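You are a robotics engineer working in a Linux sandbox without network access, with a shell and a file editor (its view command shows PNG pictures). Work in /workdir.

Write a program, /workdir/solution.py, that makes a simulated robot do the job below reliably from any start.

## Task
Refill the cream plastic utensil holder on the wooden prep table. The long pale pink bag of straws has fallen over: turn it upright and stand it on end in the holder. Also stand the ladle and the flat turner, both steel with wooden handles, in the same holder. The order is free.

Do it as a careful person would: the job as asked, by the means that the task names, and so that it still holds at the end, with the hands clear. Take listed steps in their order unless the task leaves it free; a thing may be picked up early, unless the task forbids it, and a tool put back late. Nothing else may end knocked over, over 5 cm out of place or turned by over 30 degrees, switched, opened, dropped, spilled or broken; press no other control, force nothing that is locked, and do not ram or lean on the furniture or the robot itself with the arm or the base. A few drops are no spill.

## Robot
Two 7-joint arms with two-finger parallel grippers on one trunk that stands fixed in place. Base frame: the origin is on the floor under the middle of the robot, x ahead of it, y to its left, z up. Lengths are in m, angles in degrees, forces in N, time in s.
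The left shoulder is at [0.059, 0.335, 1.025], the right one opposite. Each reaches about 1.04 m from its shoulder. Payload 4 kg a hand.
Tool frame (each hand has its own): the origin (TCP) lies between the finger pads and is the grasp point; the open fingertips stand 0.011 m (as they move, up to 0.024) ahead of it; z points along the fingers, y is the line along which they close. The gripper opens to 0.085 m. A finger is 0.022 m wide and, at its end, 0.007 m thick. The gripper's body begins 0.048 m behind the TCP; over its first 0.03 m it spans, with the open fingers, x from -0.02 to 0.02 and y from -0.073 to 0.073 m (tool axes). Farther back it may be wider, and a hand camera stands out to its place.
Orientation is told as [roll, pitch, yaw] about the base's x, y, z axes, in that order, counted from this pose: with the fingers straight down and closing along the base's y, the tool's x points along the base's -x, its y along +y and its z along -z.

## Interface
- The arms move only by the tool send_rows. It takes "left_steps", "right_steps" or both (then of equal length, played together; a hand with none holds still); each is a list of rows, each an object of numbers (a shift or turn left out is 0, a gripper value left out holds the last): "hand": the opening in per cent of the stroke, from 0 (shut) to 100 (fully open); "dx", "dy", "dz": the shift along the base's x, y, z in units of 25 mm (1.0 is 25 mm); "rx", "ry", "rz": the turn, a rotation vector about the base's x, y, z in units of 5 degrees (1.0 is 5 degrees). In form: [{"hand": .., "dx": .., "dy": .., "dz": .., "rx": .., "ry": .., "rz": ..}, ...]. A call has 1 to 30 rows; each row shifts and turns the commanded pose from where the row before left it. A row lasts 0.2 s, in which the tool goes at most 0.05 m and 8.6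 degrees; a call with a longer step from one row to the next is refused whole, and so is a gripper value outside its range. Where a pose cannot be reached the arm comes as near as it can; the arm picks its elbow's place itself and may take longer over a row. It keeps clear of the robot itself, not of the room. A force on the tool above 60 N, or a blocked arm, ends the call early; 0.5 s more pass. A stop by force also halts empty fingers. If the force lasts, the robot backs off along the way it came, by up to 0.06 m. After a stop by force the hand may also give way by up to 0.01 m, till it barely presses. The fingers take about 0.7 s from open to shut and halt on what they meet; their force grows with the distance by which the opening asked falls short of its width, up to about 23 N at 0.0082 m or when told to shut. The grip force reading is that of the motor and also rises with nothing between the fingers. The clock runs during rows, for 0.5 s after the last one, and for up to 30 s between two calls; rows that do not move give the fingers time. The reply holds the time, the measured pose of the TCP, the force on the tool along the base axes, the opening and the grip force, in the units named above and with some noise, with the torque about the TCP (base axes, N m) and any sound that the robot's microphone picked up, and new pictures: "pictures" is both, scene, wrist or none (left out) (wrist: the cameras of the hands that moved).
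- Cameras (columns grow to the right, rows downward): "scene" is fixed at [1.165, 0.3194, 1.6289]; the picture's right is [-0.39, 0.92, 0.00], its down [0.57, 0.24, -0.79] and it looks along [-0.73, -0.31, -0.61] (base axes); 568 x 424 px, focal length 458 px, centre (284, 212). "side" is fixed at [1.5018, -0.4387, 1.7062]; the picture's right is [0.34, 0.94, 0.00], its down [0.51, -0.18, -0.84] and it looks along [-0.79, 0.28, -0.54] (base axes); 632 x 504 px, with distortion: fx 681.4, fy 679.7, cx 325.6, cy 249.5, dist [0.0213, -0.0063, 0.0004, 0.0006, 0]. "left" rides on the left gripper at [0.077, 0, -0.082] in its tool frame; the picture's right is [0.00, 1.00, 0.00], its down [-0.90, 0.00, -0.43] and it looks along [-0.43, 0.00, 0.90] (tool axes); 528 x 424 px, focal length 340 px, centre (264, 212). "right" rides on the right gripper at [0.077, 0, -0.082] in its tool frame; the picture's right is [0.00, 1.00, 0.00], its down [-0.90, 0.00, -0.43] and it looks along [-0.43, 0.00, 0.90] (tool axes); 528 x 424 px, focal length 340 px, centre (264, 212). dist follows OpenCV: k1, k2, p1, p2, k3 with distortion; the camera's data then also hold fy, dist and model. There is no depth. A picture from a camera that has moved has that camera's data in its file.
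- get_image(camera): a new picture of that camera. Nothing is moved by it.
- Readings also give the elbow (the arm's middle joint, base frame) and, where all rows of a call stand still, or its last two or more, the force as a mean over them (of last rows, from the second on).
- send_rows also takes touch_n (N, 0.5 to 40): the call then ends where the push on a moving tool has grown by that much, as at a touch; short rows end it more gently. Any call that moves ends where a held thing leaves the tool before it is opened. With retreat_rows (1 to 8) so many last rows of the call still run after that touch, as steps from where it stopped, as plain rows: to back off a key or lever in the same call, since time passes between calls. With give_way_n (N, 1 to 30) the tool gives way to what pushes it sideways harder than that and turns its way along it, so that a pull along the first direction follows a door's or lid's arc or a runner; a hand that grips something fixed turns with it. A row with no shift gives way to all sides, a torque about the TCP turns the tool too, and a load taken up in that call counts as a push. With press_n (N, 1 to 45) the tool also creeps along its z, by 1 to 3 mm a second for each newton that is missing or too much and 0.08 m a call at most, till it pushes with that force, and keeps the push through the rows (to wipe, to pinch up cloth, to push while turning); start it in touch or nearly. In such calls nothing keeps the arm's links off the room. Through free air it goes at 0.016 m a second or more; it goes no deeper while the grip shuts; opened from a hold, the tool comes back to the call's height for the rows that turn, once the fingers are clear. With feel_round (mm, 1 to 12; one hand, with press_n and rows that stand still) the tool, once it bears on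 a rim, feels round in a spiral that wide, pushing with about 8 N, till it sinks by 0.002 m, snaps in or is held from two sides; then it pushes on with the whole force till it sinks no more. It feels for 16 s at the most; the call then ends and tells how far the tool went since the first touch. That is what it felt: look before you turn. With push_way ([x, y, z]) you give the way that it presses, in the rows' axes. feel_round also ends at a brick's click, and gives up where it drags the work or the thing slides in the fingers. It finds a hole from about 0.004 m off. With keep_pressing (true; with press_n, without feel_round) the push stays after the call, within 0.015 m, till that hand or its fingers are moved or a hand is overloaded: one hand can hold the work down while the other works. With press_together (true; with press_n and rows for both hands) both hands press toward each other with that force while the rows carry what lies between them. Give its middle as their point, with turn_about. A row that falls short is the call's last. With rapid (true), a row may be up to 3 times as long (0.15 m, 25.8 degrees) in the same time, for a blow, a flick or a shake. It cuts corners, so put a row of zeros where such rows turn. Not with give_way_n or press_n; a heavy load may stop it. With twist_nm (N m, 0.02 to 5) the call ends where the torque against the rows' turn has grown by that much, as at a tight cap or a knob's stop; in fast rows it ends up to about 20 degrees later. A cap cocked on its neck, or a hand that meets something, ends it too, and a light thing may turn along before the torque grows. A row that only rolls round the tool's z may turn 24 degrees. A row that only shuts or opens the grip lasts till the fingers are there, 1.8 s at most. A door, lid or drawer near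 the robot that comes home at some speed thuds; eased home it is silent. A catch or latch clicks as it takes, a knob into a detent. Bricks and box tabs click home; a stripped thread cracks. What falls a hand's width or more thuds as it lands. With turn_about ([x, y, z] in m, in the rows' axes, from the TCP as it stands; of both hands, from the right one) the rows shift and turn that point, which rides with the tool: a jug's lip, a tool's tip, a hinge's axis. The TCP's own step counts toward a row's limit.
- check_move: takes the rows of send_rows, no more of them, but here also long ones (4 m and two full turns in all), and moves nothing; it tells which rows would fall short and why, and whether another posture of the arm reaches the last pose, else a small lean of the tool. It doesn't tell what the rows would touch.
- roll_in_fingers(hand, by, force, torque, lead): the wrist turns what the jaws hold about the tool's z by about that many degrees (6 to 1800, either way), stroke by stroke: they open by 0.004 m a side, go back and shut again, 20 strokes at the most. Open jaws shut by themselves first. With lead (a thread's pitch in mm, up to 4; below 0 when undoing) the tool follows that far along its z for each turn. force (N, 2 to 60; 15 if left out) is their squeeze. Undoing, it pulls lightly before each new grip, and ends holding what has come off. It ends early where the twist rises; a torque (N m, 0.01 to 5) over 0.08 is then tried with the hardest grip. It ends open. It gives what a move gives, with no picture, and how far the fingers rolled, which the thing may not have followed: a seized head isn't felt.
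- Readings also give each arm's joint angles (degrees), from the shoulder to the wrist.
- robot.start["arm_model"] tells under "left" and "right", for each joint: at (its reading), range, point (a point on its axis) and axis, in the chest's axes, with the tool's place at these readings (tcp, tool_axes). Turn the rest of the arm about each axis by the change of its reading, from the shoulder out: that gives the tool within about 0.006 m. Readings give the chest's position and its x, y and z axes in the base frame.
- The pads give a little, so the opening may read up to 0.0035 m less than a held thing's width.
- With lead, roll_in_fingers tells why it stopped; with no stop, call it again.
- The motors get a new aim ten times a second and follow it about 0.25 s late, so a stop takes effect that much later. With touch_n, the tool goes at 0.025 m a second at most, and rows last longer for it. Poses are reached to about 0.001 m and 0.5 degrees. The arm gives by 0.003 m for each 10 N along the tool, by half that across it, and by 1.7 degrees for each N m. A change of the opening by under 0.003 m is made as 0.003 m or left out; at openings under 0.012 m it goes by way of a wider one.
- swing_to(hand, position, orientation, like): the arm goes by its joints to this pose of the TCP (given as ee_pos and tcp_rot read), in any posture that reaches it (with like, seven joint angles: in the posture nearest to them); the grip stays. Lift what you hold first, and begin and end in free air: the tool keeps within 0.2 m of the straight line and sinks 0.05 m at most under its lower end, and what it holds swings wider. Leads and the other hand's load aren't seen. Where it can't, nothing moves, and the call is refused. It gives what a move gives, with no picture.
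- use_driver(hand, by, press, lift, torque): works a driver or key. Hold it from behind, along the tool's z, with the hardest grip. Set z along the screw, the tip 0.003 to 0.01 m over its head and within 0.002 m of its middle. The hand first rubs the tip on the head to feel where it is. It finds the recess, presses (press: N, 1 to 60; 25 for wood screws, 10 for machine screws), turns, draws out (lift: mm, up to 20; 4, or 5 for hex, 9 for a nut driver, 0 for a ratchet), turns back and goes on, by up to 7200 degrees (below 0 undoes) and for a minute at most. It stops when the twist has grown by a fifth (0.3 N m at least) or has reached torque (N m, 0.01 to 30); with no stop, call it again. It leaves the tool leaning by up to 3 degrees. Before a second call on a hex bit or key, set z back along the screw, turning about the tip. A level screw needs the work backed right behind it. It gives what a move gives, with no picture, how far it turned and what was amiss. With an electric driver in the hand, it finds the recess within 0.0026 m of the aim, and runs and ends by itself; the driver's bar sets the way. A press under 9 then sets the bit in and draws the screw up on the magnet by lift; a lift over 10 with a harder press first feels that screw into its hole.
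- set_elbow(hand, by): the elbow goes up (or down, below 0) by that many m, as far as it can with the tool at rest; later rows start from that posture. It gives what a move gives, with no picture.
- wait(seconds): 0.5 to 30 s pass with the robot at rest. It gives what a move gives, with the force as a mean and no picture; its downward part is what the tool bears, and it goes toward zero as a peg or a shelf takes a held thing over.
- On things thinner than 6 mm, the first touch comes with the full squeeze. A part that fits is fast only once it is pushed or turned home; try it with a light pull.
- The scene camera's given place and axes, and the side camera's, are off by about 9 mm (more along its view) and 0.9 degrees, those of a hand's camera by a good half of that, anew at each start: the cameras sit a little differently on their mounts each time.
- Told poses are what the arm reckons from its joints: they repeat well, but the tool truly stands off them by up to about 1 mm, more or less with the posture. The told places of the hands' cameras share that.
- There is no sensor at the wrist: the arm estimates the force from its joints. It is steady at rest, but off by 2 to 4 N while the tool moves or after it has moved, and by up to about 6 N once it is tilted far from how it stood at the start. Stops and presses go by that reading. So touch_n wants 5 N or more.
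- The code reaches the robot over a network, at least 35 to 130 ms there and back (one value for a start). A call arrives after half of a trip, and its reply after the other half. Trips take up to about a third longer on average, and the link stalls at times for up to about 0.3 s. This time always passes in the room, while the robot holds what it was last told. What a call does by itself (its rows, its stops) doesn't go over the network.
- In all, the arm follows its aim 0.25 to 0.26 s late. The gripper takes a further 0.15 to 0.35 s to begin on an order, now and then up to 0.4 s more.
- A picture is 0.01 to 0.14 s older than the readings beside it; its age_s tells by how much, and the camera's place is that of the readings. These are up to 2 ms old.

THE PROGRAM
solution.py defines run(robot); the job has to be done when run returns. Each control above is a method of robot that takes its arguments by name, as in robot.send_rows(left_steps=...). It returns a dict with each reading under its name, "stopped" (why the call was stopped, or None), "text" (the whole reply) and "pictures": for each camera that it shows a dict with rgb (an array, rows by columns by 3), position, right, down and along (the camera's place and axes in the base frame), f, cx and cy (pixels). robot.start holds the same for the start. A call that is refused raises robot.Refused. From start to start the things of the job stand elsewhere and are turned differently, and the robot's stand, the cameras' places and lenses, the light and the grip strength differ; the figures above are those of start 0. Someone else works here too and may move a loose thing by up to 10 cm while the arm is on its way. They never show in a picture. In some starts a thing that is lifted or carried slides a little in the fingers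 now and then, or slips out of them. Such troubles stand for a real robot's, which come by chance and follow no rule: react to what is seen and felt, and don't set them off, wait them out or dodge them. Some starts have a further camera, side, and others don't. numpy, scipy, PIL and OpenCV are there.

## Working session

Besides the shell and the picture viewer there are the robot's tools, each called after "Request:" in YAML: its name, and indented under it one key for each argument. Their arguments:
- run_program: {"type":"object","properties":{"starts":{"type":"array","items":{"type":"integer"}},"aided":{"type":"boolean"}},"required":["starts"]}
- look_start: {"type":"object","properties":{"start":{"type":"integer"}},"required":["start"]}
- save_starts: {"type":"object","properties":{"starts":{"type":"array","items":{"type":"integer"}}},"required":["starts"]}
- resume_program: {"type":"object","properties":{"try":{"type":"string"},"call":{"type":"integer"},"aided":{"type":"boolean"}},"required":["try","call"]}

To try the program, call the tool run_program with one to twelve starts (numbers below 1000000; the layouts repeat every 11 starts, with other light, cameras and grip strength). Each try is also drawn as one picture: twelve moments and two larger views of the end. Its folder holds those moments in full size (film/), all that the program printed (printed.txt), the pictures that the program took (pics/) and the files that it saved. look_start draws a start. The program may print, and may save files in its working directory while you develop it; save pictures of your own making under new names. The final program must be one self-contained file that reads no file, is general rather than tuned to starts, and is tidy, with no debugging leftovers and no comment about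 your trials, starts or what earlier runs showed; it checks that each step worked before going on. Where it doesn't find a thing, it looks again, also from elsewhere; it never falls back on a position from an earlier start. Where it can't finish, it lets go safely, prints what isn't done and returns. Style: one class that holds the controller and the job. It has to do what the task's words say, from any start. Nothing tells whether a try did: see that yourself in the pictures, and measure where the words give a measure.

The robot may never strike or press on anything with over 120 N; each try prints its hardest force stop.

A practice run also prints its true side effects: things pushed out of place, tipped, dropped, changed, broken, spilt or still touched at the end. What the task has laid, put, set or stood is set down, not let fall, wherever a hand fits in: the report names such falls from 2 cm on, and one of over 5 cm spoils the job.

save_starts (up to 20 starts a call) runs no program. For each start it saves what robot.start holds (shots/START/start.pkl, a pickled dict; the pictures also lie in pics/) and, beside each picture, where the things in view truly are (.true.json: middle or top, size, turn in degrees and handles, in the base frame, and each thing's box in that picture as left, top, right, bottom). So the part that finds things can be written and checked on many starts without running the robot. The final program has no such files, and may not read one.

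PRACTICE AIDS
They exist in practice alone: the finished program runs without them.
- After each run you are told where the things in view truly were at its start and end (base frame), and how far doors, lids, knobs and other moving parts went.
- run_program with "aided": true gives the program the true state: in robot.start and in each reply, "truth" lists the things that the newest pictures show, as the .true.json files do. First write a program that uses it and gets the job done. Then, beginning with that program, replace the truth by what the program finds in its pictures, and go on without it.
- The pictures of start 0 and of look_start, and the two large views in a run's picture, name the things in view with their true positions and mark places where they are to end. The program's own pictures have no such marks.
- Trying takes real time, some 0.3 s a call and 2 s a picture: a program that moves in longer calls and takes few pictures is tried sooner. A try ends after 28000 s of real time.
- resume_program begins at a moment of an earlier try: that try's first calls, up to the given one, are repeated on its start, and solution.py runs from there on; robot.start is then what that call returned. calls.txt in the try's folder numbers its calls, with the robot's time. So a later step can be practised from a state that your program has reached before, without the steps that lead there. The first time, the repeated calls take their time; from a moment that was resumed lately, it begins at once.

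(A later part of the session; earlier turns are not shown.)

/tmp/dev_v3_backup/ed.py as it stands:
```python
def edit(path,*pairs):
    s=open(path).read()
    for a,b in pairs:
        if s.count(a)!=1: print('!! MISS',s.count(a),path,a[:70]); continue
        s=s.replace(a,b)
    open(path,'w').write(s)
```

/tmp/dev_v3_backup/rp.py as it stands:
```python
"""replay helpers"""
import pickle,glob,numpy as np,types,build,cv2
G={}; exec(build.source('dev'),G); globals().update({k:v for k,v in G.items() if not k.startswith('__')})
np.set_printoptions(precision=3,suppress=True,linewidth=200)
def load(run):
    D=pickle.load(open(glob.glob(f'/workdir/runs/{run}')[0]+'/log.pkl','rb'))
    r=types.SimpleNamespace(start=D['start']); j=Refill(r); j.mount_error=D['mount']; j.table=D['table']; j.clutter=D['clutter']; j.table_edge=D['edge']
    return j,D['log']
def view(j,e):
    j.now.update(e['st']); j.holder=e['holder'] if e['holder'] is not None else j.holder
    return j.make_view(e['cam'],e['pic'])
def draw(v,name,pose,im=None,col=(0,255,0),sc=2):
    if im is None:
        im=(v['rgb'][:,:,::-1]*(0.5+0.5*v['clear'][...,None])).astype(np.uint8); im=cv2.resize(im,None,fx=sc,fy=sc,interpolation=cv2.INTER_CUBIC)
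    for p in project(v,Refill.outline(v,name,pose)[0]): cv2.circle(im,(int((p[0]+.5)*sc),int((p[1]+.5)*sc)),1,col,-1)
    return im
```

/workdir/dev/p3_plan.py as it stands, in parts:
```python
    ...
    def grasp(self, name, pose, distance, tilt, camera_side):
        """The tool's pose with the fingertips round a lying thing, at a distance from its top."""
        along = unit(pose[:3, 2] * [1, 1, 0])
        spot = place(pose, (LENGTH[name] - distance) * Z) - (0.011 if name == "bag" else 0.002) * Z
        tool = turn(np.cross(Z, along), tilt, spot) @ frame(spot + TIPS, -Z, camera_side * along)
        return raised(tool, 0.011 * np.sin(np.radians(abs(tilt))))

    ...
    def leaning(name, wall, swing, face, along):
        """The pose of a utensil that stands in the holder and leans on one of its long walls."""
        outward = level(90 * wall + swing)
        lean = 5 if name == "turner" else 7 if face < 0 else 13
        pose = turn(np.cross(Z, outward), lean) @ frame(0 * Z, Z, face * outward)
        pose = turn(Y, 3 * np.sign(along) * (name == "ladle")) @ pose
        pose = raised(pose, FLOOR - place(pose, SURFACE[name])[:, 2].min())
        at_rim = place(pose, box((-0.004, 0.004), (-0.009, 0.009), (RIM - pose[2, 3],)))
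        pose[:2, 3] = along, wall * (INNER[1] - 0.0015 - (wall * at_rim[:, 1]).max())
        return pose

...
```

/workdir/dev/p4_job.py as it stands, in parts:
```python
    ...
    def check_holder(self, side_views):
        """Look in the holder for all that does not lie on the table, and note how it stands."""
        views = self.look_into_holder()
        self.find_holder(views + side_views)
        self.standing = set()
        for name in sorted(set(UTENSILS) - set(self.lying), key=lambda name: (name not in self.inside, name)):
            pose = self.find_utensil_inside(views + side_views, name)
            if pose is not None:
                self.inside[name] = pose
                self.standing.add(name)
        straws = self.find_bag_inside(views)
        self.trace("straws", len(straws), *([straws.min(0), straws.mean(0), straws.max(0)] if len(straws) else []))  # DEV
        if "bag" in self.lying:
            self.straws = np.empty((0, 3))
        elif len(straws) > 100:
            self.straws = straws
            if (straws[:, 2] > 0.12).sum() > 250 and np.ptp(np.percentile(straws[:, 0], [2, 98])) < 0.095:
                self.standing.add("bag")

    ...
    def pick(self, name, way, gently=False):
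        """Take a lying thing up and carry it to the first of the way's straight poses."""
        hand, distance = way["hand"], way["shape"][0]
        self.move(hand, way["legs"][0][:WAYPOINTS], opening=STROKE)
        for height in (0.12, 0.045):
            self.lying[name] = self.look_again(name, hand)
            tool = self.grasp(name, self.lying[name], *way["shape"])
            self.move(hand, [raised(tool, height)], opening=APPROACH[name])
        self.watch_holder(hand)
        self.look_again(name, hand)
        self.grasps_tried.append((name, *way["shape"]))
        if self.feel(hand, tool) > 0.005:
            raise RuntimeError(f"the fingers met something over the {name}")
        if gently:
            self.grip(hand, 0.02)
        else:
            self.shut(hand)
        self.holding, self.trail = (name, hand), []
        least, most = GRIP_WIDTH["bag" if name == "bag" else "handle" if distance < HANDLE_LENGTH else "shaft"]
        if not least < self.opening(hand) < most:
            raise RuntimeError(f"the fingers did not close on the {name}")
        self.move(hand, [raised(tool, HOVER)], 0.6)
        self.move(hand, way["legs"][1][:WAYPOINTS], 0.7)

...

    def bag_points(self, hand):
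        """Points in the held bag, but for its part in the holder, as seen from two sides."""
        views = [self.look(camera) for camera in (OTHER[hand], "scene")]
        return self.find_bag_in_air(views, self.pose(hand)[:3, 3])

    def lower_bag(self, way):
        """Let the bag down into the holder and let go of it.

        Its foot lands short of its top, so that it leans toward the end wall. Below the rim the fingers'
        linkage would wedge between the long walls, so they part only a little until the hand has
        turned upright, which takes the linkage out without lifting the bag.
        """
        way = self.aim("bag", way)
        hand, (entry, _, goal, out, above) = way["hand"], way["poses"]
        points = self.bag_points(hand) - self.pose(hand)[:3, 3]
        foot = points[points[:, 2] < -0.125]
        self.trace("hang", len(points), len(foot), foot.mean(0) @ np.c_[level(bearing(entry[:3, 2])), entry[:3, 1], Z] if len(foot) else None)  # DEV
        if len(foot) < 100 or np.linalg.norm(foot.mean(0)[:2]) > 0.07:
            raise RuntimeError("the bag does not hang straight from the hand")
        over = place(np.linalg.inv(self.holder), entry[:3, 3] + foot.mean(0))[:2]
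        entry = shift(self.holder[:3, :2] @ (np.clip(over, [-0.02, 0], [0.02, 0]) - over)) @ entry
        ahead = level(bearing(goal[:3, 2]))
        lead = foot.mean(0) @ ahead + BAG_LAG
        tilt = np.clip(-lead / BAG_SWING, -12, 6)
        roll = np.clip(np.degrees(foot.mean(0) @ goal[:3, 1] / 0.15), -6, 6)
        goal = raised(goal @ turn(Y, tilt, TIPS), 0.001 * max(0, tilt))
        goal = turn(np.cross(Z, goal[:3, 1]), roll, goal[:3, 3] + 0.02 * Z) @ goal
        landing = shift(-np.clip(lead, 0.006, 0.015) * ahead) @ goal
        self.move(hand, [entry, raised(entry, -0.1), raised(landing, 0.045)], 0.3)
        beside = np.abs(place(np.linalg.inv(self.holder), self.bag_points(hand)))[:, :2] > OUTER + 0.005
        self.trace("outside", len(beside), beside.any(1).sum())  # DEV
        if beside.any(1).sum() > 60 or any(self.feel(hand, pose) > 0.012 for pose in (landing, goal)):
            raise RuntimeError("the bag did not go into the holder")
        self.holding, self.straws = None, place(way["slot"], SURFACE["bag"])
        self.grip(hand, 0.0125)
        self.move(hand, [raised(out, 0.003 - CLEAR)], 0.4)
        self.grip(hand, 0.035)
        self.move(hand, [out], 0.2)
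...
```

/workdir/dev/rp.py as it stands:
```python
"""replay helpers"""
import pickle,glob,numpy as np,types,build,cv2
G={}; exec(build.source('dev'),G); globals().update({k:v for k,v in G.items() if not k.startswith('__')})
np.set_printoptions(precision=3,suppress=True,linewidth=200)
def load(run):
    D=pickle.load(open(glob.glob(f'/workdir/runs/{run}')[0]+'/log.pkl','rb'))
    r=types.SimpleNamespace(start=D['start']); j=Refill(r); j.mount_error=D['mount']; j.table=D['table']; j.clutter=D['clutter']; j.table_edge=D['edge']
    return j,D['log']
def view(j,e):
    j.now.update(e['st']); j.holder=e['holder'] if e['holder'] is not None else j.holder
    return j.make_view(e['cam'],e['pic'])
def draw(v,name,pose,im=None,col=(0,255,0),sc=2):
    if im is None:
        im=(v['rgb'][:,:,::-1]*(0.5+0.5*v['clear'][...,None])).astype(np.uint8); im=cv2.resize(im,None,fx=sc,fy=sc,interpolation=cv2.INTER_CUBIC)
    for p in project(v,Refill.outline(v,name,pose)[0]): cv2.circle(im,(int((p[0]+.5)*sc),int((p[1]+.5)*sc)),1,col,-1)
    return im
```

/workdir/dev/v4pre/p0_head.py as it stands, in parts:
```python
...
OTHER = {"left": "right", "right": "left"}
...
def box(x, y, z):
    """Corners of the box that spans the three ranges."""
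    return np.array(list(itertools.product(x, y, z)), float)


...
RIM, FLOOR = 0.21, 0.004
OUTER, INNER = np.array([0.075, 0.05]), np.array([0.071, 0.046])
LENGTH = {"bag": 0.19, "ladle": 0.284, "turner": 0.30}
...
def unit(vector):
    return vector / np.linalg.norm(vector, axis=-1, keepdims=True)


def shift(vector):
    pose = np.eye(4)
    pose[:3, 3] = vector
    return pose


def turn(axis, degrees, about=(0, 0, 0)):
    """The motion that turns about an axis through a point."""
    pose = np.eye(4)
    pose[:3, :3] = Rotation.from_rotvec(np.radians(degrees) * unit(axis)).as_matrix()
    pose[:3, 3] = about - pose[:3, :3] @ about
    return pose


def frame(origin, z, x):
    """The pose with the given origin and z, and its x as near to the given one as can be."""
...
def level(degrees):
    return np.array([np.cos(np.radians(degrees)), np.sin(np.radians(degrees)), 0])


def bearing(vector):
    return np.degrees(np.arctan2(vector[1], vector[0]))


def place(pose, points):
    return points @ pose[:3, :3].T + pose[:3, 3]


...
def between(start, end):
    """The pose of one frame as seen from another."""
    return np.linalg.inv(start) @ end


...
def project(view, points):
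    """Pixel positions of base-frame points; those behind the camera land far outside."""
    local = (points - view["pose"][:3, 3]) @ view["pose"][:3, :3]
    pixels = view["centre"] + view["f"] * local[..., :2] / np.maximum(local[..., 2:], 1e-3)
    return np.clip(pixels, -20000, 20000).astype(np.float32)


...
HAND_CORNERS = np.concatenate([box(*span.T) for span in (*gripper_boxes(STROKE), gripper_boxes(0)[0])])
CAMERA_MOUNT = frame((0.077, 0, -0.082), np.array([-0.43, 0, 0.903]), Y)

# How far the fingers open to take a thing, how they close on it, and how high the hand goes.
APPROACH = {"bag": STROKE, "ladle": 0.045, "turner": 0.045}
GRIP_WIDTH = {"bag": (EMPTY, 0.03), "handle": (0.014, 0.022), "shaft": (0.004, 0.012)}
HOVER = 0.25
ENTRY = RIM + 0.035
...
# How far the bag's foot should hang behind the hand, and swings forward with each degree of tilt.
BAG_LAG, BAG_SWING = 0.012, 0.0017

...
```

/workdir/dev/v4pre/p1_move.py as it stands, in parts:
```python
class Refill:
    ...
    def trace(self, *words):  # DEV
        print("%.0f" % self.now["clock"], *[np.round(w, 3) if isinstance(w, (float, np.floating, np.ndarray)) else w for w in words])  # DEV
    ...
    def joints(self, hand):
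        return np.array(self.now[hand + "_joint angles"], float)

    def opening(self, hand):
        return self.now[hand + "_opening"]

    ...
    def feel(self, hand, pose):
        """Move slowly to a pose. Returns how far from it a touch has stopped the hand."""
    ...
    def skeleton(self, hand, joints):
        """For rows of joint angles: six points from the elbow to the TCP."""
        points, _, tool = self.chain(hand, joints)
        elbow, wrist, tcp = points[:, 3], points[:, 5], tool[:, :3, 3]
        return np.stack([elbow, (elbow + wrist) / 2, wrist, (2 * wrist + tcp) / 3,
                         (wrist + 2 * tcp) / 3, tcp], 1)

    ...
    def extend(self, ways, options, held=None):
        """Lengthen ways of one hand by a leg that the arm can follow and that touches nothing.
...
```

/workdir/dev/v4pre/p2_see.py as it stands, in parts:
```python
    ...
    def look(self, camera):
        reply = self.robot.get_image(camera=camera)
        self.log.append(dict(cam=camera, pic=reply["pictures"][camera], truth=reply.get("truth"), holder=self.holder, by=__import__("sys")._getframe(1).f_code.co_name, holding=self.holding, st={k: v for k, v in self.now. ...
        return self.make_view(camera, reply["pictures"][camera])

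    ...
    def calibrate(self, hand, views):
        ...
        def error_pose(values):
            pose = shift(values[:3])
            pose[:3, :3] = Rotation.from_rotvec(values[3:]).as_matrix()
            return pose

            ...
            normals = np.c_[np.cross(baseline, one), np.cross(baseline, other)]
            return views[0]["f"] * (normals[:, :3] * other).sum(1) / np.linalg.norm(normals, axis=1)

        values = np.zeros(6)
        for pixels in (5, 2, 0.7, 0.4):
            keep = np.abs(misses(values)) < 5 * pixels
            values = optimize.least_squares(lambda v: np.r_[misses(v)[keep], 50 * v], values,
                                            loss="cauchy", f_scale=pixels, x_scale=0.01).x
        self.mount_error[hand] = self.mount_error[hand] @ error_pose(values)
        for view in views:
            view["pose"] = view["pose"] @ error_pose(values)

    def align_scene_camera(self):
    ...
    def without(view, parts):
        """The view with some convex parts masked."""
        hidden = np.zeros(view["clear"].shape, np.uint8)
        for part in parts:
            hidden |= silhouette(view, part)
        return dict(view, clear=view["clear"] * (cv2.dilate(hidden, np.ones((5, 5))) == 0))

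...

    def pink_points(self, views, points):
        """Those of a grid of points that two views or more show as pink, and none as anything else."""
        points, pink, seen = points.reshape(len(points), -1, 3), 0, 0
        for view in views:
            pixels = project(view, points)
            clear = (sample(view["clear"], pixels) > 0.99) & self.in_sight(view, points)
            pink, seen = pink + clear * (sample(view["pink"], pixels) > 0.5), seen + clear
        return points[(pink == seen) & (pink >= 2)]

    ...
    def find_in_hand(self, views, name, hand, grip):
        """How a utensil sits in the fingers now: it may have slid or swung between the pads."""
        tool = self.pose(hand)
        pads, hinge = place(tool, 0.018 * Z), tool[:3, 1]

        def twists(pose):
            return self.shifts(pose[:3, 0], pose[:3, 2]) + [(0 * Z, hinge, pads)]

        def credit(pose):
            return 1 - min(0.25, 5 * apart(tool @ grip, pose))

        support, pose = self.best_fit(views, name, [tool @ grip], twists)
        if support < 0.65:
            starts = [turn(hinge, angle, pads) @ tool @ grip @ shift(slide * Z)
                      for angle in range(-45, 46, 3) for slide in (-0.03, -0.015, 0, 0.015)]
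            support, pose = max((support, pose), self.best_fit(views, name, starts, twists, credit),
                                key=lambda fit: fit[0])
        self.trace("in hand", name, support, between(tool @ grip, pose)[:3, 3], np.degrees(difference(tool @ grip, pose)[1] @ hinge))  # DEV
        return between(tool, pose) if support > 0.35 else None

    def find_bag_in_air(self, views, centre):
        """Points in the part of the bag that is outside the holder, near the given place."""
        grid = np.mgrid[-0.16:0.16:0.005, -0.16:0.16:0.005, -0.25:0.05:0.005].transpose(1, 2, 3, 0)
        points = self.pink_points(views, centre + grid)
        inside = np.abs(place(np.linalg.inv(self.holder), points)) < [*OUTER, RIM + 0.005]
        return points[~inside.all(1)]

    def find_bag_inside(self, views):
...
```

```bash
cd /workdir/dev; awk '$1>=199 && $1<=228' ../runs/026_start30/trace.txt | cut -c1-150; python3 - <<'EOF'
from rp import *
j,L=load('026_start30')
print([(i,e['cam'],e['by'][:6],int(e['st']['clock'])) for i,e in enumerate(L) if 140<e['st']['clock']<250])
EOF
ls ../runs/026_start30/film
```

```text
199 holder 0.78 [ 0.508 -0.042  0.78 ] 137.261
199 in hand turner 0.433 [-0.007 -0.    -0.015] 2.384
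199 watch [ 0.198 -0.125  1.192] [ 0.678  0.174 -0.714] 0.89
199 way left 0.008 None heading -102.363 [ 0.034 -0.021  0.004]
201   moved left [0.505 0.039 1.311] [ -9.  29. -14.  70. -75.  97.  99.] 0.018
203 holder 0.766 [ 0.508 -0.042  0.78 ] 137.129
203 in hand turner 0.494 [-0.003 -0.    -0.001] 1.102
205   moved left [0.505 0.037 1.312] [ -9.  29. -14.  69. -74.  97.  98.] 0.018
210 stopped stopped in row 25 (left hand): the force on the tool changed by as much as was asked; the commanded pose now l
212 stopped stopped in row 3 (left hand): the force on the tool changed by as much as was asked; the commanded pose now li
212   felt left [0.504 0.037 1.201] [ 0.001  0.    -0.149] [0.5, 0.5, 0.1]
214 watch [ 0.198 -0.125  1.192] [ 0.678  0.174 -0.714] 0.89
214 way left 1.0 None heading -102.363 [ 0.034 -0.021  0.004]
216   moved left [0.505 0.037 1.312] [ -9.  29. -15.  68. -73.  96.  98.] 0.018
218 holder 0.774 [ 0.508 -0.042  0.78 ] 137.128
218 in hand turner 0.559 [-0.006  0.     0.001] 2.224
220   moved left [0.504 0.032 1.312] [ -8.  29. -15.  67. -72.  96.  96.] 0.018
225 stopped stopped in row 25 (left hand): the force on the tool changed by as much as was asked; the commanded pose now l
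226 stopped stopped in row 3 (left hand): the force on the tool changed by as much as was asked; the commanded pose now li
226   felt left [0.504 0.032 1.202] [-0.   -0.   -0.15] [-0.4, -0.3, 0.3]
[(32, 'right', 'watch_', 151), (33, 'left', 'put_in', 156), (34, 'right', 'put_in', 156), (35, 'left', 'look_i', 158), (36, 'left', 'look_i', 160), (37, 'left', 'look_i', 163), (38, 'left', 'look_a', 182), (39, 'left', 'look_a', 183), (40, 'right', 'watch_', 185), (41, 'left', 'look_a', 185), (42, 'right', 'aim', 198), (43, 'left', 'aim', 198), (44, 'right', 'aim', 202), (45, 'left', 'aim', 202), (46, 'right', 'aim', 217), (47, 'left', 'aim', 217), (48, 'right', 'aim', 232), (49, 'left', 'aim', 232), (50, 'right', 'aim', 246), (51, 'left', 'aim', 246)]
00_0s.png
01_27s.png
02_44s.png
03_69s.png
04_81s.png
05_113s.png
06_136s.png
07_175s.png
08_210s.png
09_271s.png
10_323s.png
11_391s.png
```

```bash
cd /workdir/dev; python3 show.py 026_start30 3 0.9 35 36 37 42 44 46; python3 - <<'EOF'
import cv2,numpy as np
a=cv2.imread('m.png'); b=cv2.imread('../runs/026_start30/film/08_210s.png')
b=cv2.resize(b,None,fx=1.3,fy=1.3); b=cv2.copyMakeBorder(b,0,0,0,a.shape[1]-b.shape[1],0)
cv2.imwrite('m.png',np.vstack([a,b]))
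EOF
```

```text
(no output)
```

View /workdir/dev/m.png

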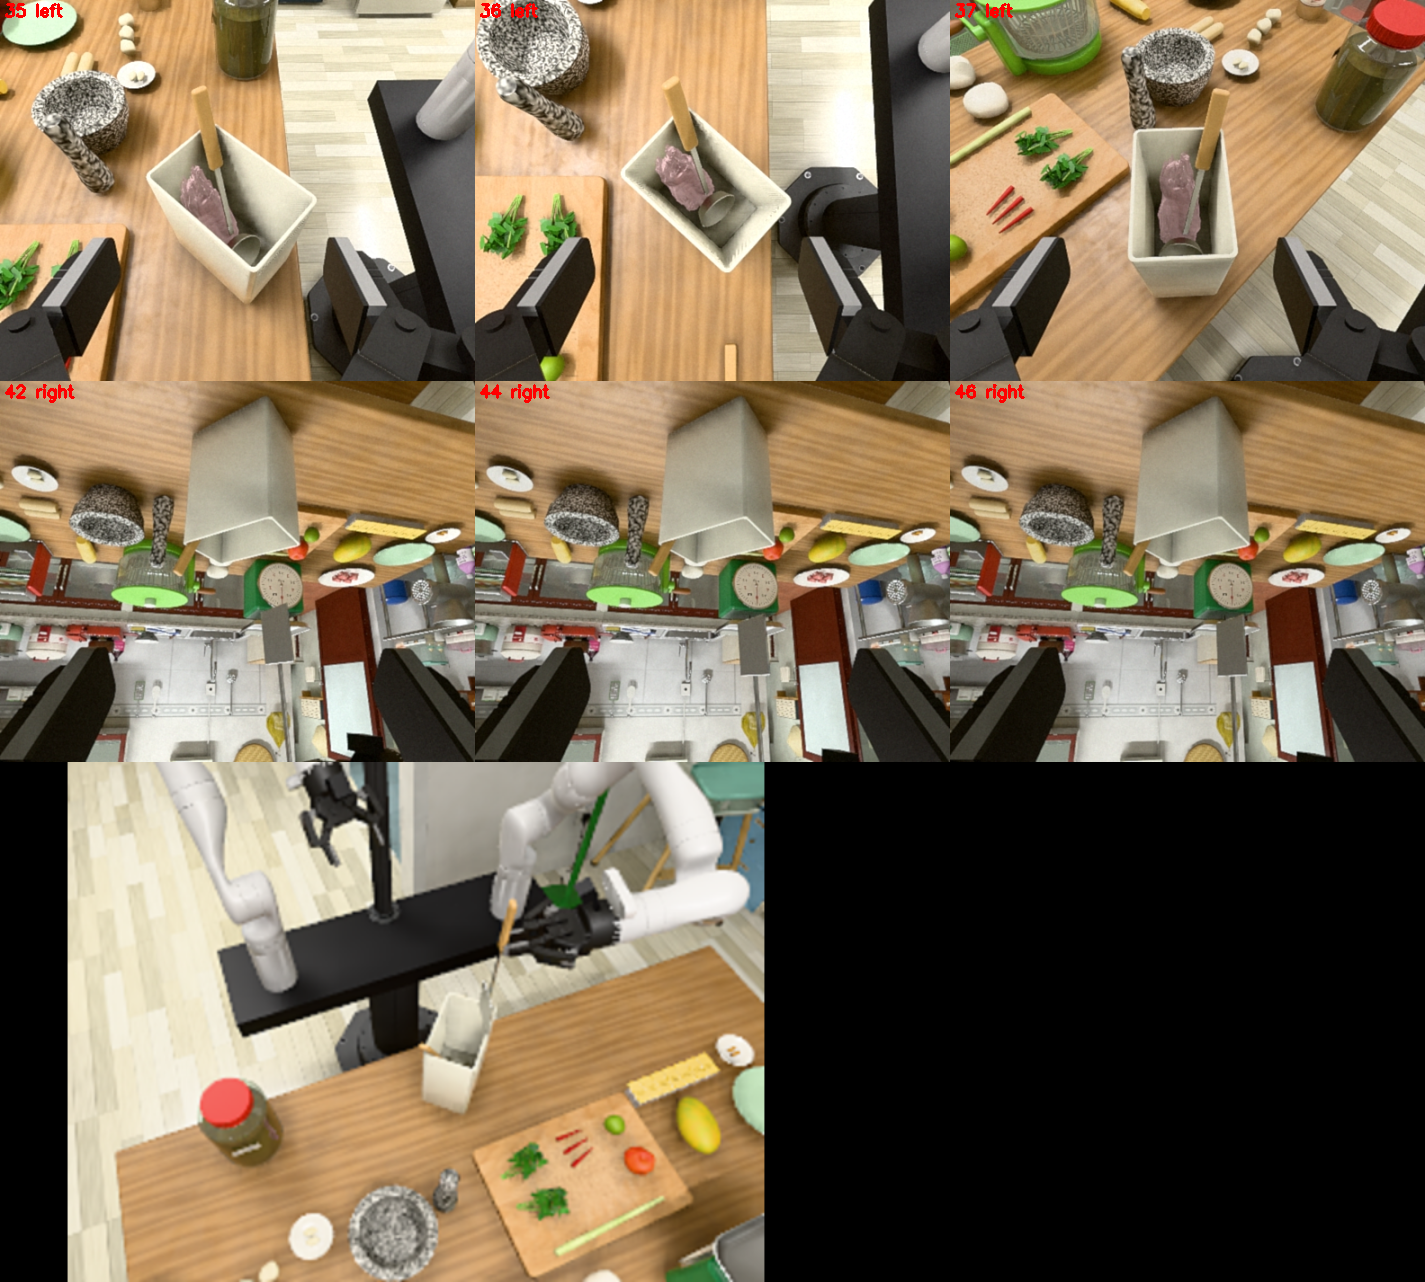

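```bash
cd /workdir/runs; for d in 017_* 026_*; do awk -v d=$d '/== ladle/{f=1} /== (turner|bag)/{f=0} f&&/ way /{w=$0} f&&/in hand ladle/{h=$0} f&&/ holder 0/{H=$NF} f&&/ladle in holder/{sub(/.*heading/,"",w); sub(/.*\]/,"",h); r=$0; sub(/.*holder/,"",r); print substr(d,1,3) substr(d,10), "H",H, w, "ang",h, "->", r; exit}' $d/trace.txt; done
```

```text
0170 H 0.994]  -7.213 [-0.026 -0.015  0.001] ang  0.887 ->  0.601 [-0.03  -0.02   0.001] [-0.032 -0.109  0.994]
0171 H 0.986]  5.068 [-0.026 -0.015  0.001] ang  5.215 ->  0.693 [-0.022 -0.008 -0.002] [-0.061 -0.154  0.986]
01716 H 0.974]  -18.556 [-0.026 -0.015  0.002] ang  -0.037 ->  0.653 [-0.031 -0.013  0.001] [ 0.194 -0.118  0.974]
0174 H 0.913]  -92.816 [0.026 0.015 0.002] ang  -0.027 ->  0.869 [ 0.023 -0.001 -0.006] [-0.375  0.158  0.913]
0176 H ]  39.248 [-0.026 -0.014  0.002] ang  0.864 ->  0.635 [-0.027 -0.01   0.002] [-0.014 -0.144  0.99 ]
017901 H 0.948]  19.255 [-0.034 -0.005  0.009] ang  0.586 ->  0.449 [-0.012 -0.008 -0.002] [-0.23   0.22   0.948]
017904 H 0.995]  1.231 [-0.017 -0.015  0.001] ang  -0.725 ->  0.605 [-0.018 -0.026  0.   ] [-0.055 -0.081  0.995]
017905 H 0.976]  -82.432 [-0.034 -0.014  0.001] ang  -0.844 ->  0.729 [-0.029 -0.006 -0.009] [-0.149 -0.156  0.976]
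017910 H 0.897]  -101.803 [0.026 0.015 0.002] ang  0.657 ->  0.781 [ 0.029 -0.007 -0.001] [-0.405  0.178  0.897]
017911 H 0.914]  -72.226 [0.026 0.015 0.002] ang  0.749 ->  0.775 [ 0.02  -0.003 -0.005] [-0.37   0.168  0.914]
017917 H 0.989]  -122.838 [0.026 0.015 0.001] ang  0.212 ->  0.666 [ 0.023  0.014 -0.003] [0.061 0.134 0.989]
017920 H 0.991]  -96.77 [0.034 0.015 0.001] ang  -0.209 ->  0.607 [0.035 0.015 0.001] [0.039 0.124 0.991]
02620 H 0.913]  -72.362 [0.026 0.015 0.002] ang  3.542 ->  0.841 [ 0.021 -0.001 -0.005] [-0.374  0.164  0.913]
02621 H 0.985]  2.994 [-0.034 -0.014  0.001] ang  -0.346 ->  0.835 [-0.036 -0.014  0.002] [-0.119 -0.123  0.985]
02622 H 0.977]  -22.058 [-0.034 -0.014  0.001] ang  0.495 ->  0.834 [-0.027 -0.009 -0.008] [-0.157 -0.143  0.977]
02623 H 0.984]  -8.617 [-0.034 -0.014  0.001] ang  0.312 ->  0.621 [-0.04  -0.007 -0.003] [-0.099 -0.148  0.984]
02625 H 0.983]  -82.698 [-0.034 -0.014  0.001] ang  0.046 ->  0.688 [-0.034 -0.013  0.005] [-0.129 -0.13   0.983]
02626 H ]  -92.691 [0.026 0.015 0.002] ang  0.579 ->  0.777 [ 0.027 -0.005 -0.002] [-0.399  0.178  0.9  ]
02627 H ]  -18.77 [-0.026 -0.015  0.002] ang  -1.172 ->  0.652 [-0.026  0.006 -0.002] [ 0.398 -0.181  0.9  ]
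02628 H 0.977]  9.219 [-0.034 -0.014  0.001] ang  5.26 ->  0.706 [-0.031 -0.007 -0.008] [-0.144 -0.157  0.977]
02629 H 0.914]  -66.513 [0.026 0.015 0.002] ang  -0.154 ->  0.804 [ 0.021 -0.003 -0.005] [-0.37   0.169  0.914]
02630 H 0.904]  -101.739 [0.026 0.015 0.002] ang  0.684 ->  0.8 [ 0.022 -0.008 -0.003] [-0.382  0.194  0.904]
02631 H 0.987]  -87.261 [0.026 0.014 0.002] ang  5.351 ->  0.665 [0.026 0.007 0.003] [0.019 0.161 0.987]
```

```bash
cd /workdir/dev; python3 show.py 026_start24 3 0.9 21 22 20 43 44 46
```

```text
(no output)
```

View /workdir/dev/m.png

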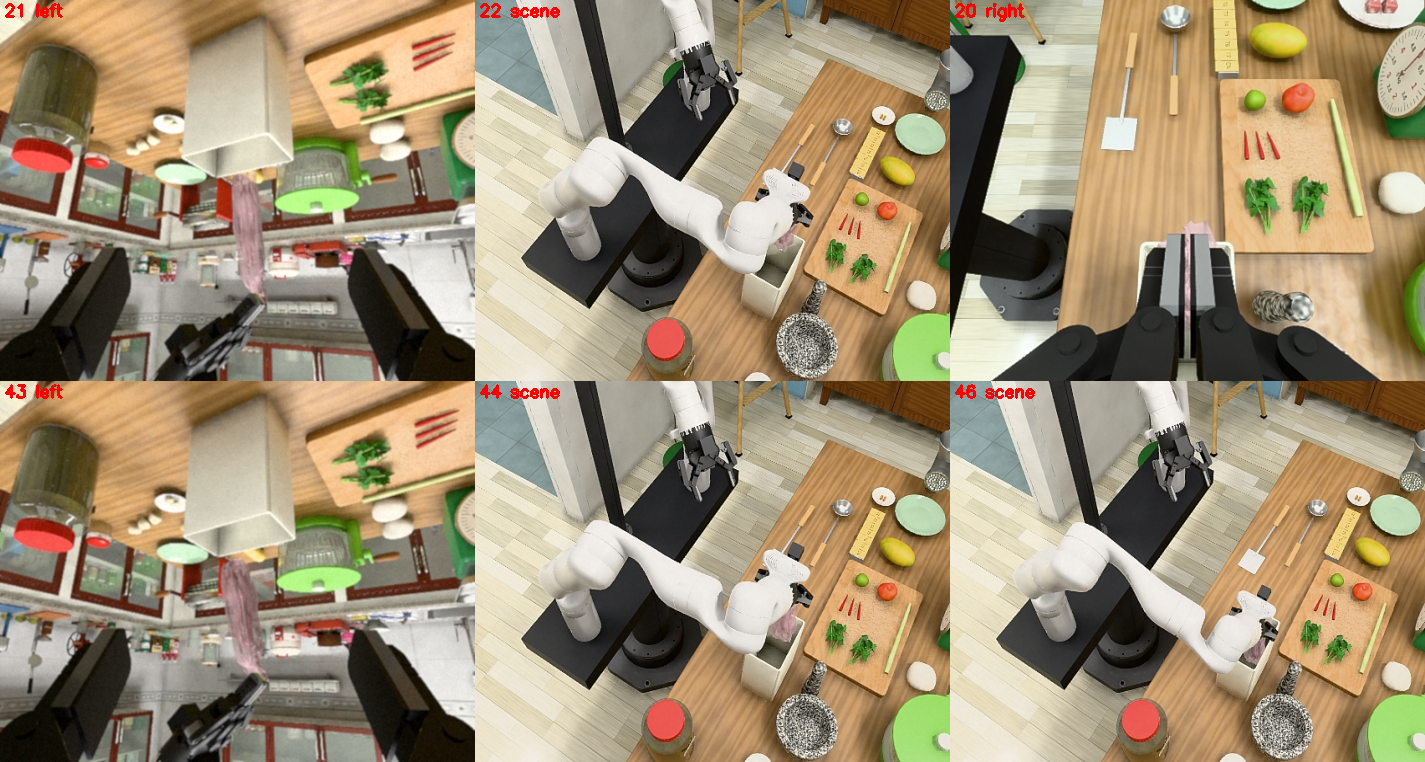

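```bash
cd /workdir/dev; cat > /tmp/e.py <<'EOF'
from ed import edit
edit('p0_head.py',
 ("BAG_LAG, BAG_SWING = 0.012, 0.0017","BAG_LAG, BAG_SWING = 0.008, 0.0017"),
 ('''CAMERA_MOUNT = frame((0.077, 0, -0.082), np.array([-0.43, 0, 0.903]), Y)
''','''CAMERA_MOUNT = frame((0.077, 0, -0.082), np.array([-0.43, 0, 0.903]), Y)
# Midway between those corners of the open fingers that the hand's camera sees nearest together.
FINGER_GAP = np.array([-0.011, 0, 0.008])
# The way from the middle of the ladle's bowl, on whose rim it rolls, to its centre of mass.
LADLE_POISE = unit(np.array([-0.018, 0, 0.1]))
'''))
edit('p2_see.py',
 ('''        self.mount_error[hand] = self.mount_error[hand] @ error_pose(values)
        for view in views:
            view["pose"] = view["pose"] @ error_pose(values)
''','''        camera = CAMERA_MOUNT @ error_pose(values)
        camera = shift(self.camera_advance(hand, views, camera) * Z) @ camera
        self.mount_error[hand] = between(CAMERA_MOUNT, camera)
        for view in views:
            view["pose"] = view["pose"] @ self.mount_error[hand]

    def camera_advance(self, hand, views, camera):
        """How much nearer to the fingertips a camera sits than its pose on the hand says.

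        The fingers are what stays dark in all the views, and the gap between them is known.
        """
        column, row = np.int32(project(dict(views[0], pose=camera), FINGER_GAP))
        dark = np.max([view["rgb"][row - 25:row + 25, :, 1] for view in views], 0).min(0) < 70
        pixels = max(1, dark[column:].argmax() + dark[:column][::-1].argmax())
        expected = (FINGER_GAP - camera[:3, 3]) @ camera[:3, 2]
        advance = (expected - views[0]["f"] * self.opening(hand) / pixels) / camera[2, 2]
        self.trace("advance", hand, advance * 1000)  # DEV
        return advance if abs(advance) < 0.012 else 0
'''),
 ('''    def pink_points(self, views, points):
        """Those of a grid of points that two views or more show as pink, and none as anything else."""
''','''    def pink_points(self, views, points, least=2):
        """Those of a grid of points that enough views show as pink, and none as anything else."""
'''),
 ("(pink >= 2)]","(pink >= least)]"),
 ("for slide in (-0.03, -0.015, 0, 0.015)]","for slide in np.linspace(-0.03, 0.06, 7)]"),
 ('''    def find_bag_in_air(self, views, centre):
        """Points in the part of the bag that is outside the holder, near the given place."""
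        grid = np.mgrid[-0.16:0.16:0.005, -0.16:0.16:0.005, -0.25:0.05:0.005].transpose(1, 2, 3, 0)
        points = self.pink_points(views, centre + grid)
        inside = np.abs(place(np.linalg.inv(self.holder), points)) < [*OUTER, RIM + 0.005]
        return points[~inside.all(1)]
''','''    def find_bag_in_air(self, hand, sideways, least):
        """Points in the held bag, above the holder or beside it, up to so far to the hand's sides."""
        tool, cube = self.pose(hand), box(*[(-0.045, 0.045)] * 3)
        arm = self.skeleton(hand, self.joints(hand)[None])[0]
        links = [np.r_[arm[i] + cube, arm[i + 1] + cube] for i in range(3)]
        views = [self.look(OTHER[hand]), self.without(self.look("scene"), links)]
        grid = np.mgrid[-sideways:sideways + 0.001:0.005, -0.16:0.16:0.005, -0.25:0.05:0.005]
        grid = place(frame(tool[:3, 3], Z, tool[:3, 1]), grid.transpose(1, 2, 3, 0))
        points = self.pink_points(views, grid, least)
        inside = np.abs(place(np.linalg.inv(self.holder), points)) < [*OUTER, RIM + 0.005]
        return points[~inside.all(1)]
'''))
edit('p3_plan.py',
 ('''        spot = place(pose, (LENGTH[name] - distance) * Z) - (0.011 if name == "bag" else 0.002) * Z
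''','''        spot = place(pose, (LENGTH[name] - distance) * Z) - (0.011 if name == "bag" else 0.007) * Z
        spot[2] = max(spot[2], self.table + 0.002)
'''),
 ('''        pose = turn(Y, 3 * np.sign(along) * (name == "ladle")) @ pose
''','''        if name == "ladle":
            poise = np.degrees(pose[0, :3] @ LADLE_POISE) * np.sign(along)
            pose = turn(Y, max(2, 4 - poise) * np.sign(along)) @ pose
'''))
edit('p4_job.py',
 ('''    def bag_points(self, hand):
        """Points in the held bag, but for its part in the holder, as seen from two sides."""
        views = [self.look(camera) for camera in (OTHER[hand], "scene")]
        return self.find_bag_in_air(views, self.pose(hand)[:3, 3])

''',''),
 ("points = self.bag_points(hand) - self.pose(hand)[:3, 3]","points = self.find_bag_in_air(hand, 0.05, 1) - self.pose(hand)[:3, 3]"),
 ("self.bag_points(hand)))","self.find_bag_in_air(hand, 0.16, 2)))"),
 ("foot.mean(0) @ goal[:3, 1] / 0.15), -6, 6)","foot.mean(0) @ goal[:3, 1] / 0.15), -5, 5)"),
 ("        if self.feel(hand, tool) > 0.005:","        if self.feel(hand, tool) > 0.008:"),
 ("            if (straws[:, 2] > 0.12).sum() > 250 and np.ptp(np.percentile(straws[:, 0], [2, 98])) < 0.095:\n",
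  "            low, high = np.percentile(straws, [2, 98], axis=0)\n            if high[2] > 0.125 and high[0] - low[0] < 0.097:\n"))
EOF
PYTHONPATH=. python3 /tmp/e.py; grep -n "find_bag_in_air\|bag_points" *.py | grep -v "^p[0-9]" | cut -c1-170
cat > t24.py <<'EOF'
"""replay hang measure"""
from rp import *
import sys,re
ims=[]
for run in sys.argv[1:]:
  for d in sorted(glob.glob(f'/workdir/runs/{run}'),key=lambda d:(len(d),d)):
    j,L=load(d.split('/')[-1]); j.trace=lambda *a:None
    old=[l.split(' hang ')[1].strip() for l in open(d+'/trace.txt') if re.match(r'\d+ hang',l)]
    I=[i for i,e in enumerate(L) if e['by'] in('bag_points','find_bag_in_air') and e['cam']!='scene' and L[i-1]['by']=='aim']
    for i,o in zip(I,old):
        hand=OTHER[L[i]['cam']]; view(j,L[i]); j.look=lambda c:view(j,L[i+(c=='scene')])
        P=j.find_bag_in_air(hand,0.05,1)-j.pose(hand)[:3,3]; f=P[P[:,2]<-0.125]; T=j.pose(hand)
        print(d[-8:],o,'| new',len(P),len(f),f.mean(0)@np.c_[level(bearing(T[:3,2])),T[:3,1],Z])
EOF
python3 t24.py '026_*' '017_*'
```

```text
bag2.py:11:    bp=[e for e in L if e['by']=='bag_points' and e['cam']!='scene'][-2:]; out=[]
bag3.py:8:    idx=[i for i,e in enumerate(L) if e['by']=='bag_points' and e['cam']!='scene' and e['st'][('left' if e['cam']=='right' else 'right')+'_ee_pos'][2]>1.15]
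exp_bag.py:5:i=[k for k,e in enumerate(L) if e['by']=='bag_points' and e['cam']!='scene'][-2]; e=L[i]; hand='left' if e['cam']=='right' else 'right'
sol_v3_dev.py:954:    def find_bag_in_air(self, views, centre):
sol_v3_dev.py:1335:    def bag_points(self, hand):
sol_v3_dev.py:1338:        return self.find_bag_in_air(views, self.pose(hand)[:3, 3])
sol_v3_dev.py:1348:        points = self.bag_points(hand) - self.pose(hand)[:3, 3]
sol_v3_dev.py:1358:        beside = np.abs(place(np.linalg.inv(self.holder), self.bag_points(hand)))[:, :2] > OUTER + 0.005
tplan.py:10:    j.find_in_hand=lambda v,n,h,g:g; j.bag_points=lambda h:np.tile(j.pose(h)[:3,3]-0.15*Z,(200,1))*1.0 if j.pose(h)[2,3]>1.1 else np.empty((0,3))
_start20 2812 1117 [-0.002 -0.001 -0.152] | new 5539 1145 [-0.003 -0.004 -0.152]
_start21 2460 494 [-0.014 -0.    -0.147] | new 3258 489 [-0.015  0.    -0.147]
_start22 2175 1069 [-0.006 -0.002 -0.158] | new 4365 1108 [-0.005 -0.003 -0.157]
_start23 4411 1517 [-0.008  0.015 -0.15 ] | new 5050 1422 [-0.006  0.011 -0.151]
_start24 0 0 None | new 5844 1660 [-0.004 -0.006 -0.153]
_start24 500 281 [-0.029  0.032 -0.154] | new 6862 2039 [-0.021 -0.002 -0.152]
_start25 3722 1231 [ 0.001 -0.008 -0.152] | new 4476 1206 [ 0.002 -0.007 -0.152]
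_start26 1065 511 [ 0.009 -0.003 -0.156] | new 1182 510 [ 0.009 -0.003 -0.155]
_start27 1896 748 [-0.004  0.001 -0.16 ] | new 3229 823 [-0.015  0.002 -0.158]
_start28 2618 989 [-0.011  0.005 -0.15 ] | new 6121 1189 [-0.005 -0.001 -0.148]
_start29 2553 992 [ 0.009 -0.004 -0.156] | new 2811 1004 [ 0.009 -0.004 -0.156]
_start30 2095 773 [-0.023 -0.009 -0.148] | new 3631 777 [-0.024 -0.008 -0.149]
7_start0 2588 864 [-0.012 -0.014 -0.151] | new 2713 813 [-0.012 -0.011 -0.151]
7_start1 2066 775 [-0.012  0.003 -0.151] | new 3371 785 [-0.012  0.003 -0.151]
7_start1 2370 953 [-0.002 -0.    -0.152] | new 3784 954 [-0.002 -0.001 -0.152]
7_start4 3651 1461 [ 0.004  0.001 -0.158] | new 4994 1482 [ 0.003  0.001 -0.157]
7_start6 2060 1005 [-0.023  0.002 -0.159] | new 2684 998 [-0.023  0.001 -0.159]
_start16 3615 918 [-0.031 -0.016 -0.148] | new 6120 894 [-0.032 -0.014 -0.148]
start901 1211 363 [-0.016 -0.006 -0.153] | new 1814 367 [-0.016 -0.005 -0.154]
start904 3089 1130 [-0.018  0.002 -0.149] | new 5766 1339 [-0.014 -0.004 -0.148]
start905 2338 871 [ 0.008 -0.016 -0.155] | new 2657 876 [ 0.008 -0.017 -0.154]
start910 4007 1090 [-0.008  0.002 -0.148] | new 5924 1104 [-0.008  0.002 -0.148]
start911 3080 1165 [-0.003 -0.004 -0.15 ] | new 3572 1162 [-0.003 -0.004 -0.15 ]
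start917 2053 1079 [ 0.009  0.011 -0.156] | new 2164 1081 [ 0.009  0.012 -0.156]
start920 2022 839 [-0.009 -0.019 -0.154] | new 3090 832 [-0.009 -0.018 -0.154]
```

```bash
cd /workdir/dev; cat > /tmp/e.py <<'EOF'
from ed import edit
edit('p2_see.py',
 ('''    def pink_points(self, views, points, least=2):
        """Those of a grid of points that enough views show as pink, and none as anything else."""
''','''    def pink_points(self, views, points):
        """Those of a grid of points that two views or more show as pink, and none as anything else."""
'''),
 ("(pink >= least)]","(pink >= 2)]"),
 ('''    def find_bag_in_air(self, hand, sideways, least):
        """Points in the held bag, above the holder or beside it, up to so far to the hand's sides."""
''','''    def find_bag_in_air(self, hand, hanging):
        """Points in the held bag, above the holder or beside it, as seen from two sides.

        A bag that is hanging freely stays near the hand's middle plane, so where the arm hides it
        from the fixed camera, the idle hand's view counts for two.
        """
'''),
 ('''        views = [self.look(OTHER[hand]), self.without(self.look("scene"), links)]
        grid = np.mgrid[-sideways:sideways + 0.001:0.005, -0.16:0.16:0.005, -0.25:0.05:0.005]
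        grid = place(frame(tool[:3, 3], Z, tool[:3, 1]), grid.transpose(1, 2, 3, 0))
        points = self.pink_points(views, grid, least)
''','''        weight, width = (2, 0.05) if hanging else (1, 0.16)
        views = weight * [self.look(OTHER[hand])] + [self.without(self.look("scene"), links)]
        grid = np.mgrid[-width:width + 0.001:0.005, -0.16:0.16:0.005, -0.25:0.05:0.005]
        grid = place(frame(tool[:3, 3], Z, tool[:3, 1]), grid.transpose(1, 2, 3, 0))
        points = self.pink_points(views, grid)
'''))
edit('p4_job.py',("(hand, 0.05, 1)","(hand, hanging=True)"),
 ('''        beside = np.abs(place(np.linalg.inv(self.holder), self.find_bag_in_air(hand, 0.16, 2)))[:, :2] > OUTER + 0.005
''','''        points = place(np.linalg.inv(self.holder), self.find_bag_in_air(hand, hanging=False))
        beside = np.abs(points[:, :2]) > OUTER + 0.005
'''))
edit('t24.py',("(hand,0.05,1)","(hand,True)"))
edit('tplan.py',("j.bag_points=lambda h:","j.find_bag_in_air=lambda h,hanging:"))
edit('exp_bag.py',("e['by']=='bag_points'","e['by'] in('bag_points','find_bag_in_air')"))
EOF
PYTHONPATH=. python3 /tmp/e.py; python3 t24.py '026_start2[478]' '017_start904'; cat > /tmp/v.py <<'EOF'
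from rp import *
ims=[]
for run in ('026_start27','026_start28'):
    j,L=load(run); j.trace=lambda *a:None
    i=[i for i,e in enumerate(L) if e['by']=='bag_points'][0]; hand='right'; view(j,L[i])
    V=[]; j.look=lambda c:view(j,L[i+(c=='scene')]); pp=j.pink_points; j.pink_points=lambda v,g:(V.extend(v),pp(v,g))[1]
    P=j.find_bag_in_air(hand,True); f=P[P[:,2]<j.pose(hand)[2,3]-0.125]
    row=[]
    for v in V[1:]:
        im=(v['rgb'][:,:,::-1]*(0.5+0.5*v['clear'][...,None])).astype(np.uint8)
        for p in project(v,f)[::4]: cv2.circle(im,(int(p[0]),int(p[1])),0,(0,255,0),-1)
        row.append(cv2.resize(im,(700,560)))
    ims.append(np.hstack(row))
cv2.imwrite('m.png',np.vstack(ims))
EOF
PYTHONPATH=. python3 /tmp/v.py
```

```text
_start24 0 0 None | new 5844 1660 [-0.004 -0.006 -0.153]
_start24 500 281 [-0.029  0.032 -0.154] | new 6726 2039 [-0.021 -0.002 -0.152]
_start27 1896 748 [-0.004  0.001 -0.16 ] | new 3100 823 [-0.015  0.002 -0.158]
_start28 2618 989 [-0.011  0.005 -0.15 ] | new 5593 1189 [-0.005 -0.001 -0.148]
start904 3089 1130 [-0.018  0.002 -0.149] | new 5690 1339 [-0.014 -0.004 -0.148]Traceback (most recent call last):
  File "/tmp/v.py", line 1, in <module>
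    from rp import *
  File "/workdir/dev/rp.py", line 2, in <module>
    import pickle,glob,numpy as np,types,build,cv2
ModuleNotFoundError: No module named 'cv2'
```

View /workdir/dev/m.png

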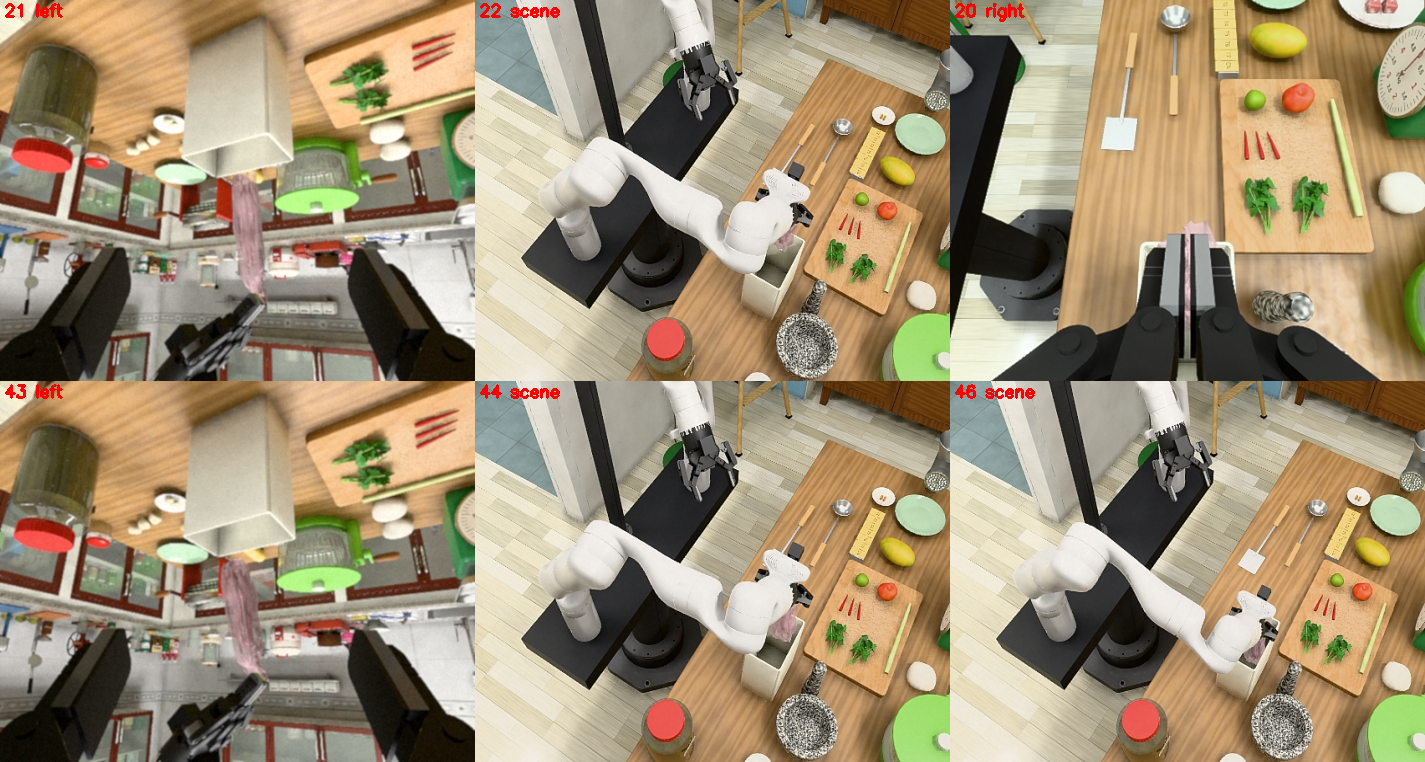

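```bash
cd /workdir/dev; cp /tmp/v.py t25.py; python3 t25.py
```

```text
(no output)
```

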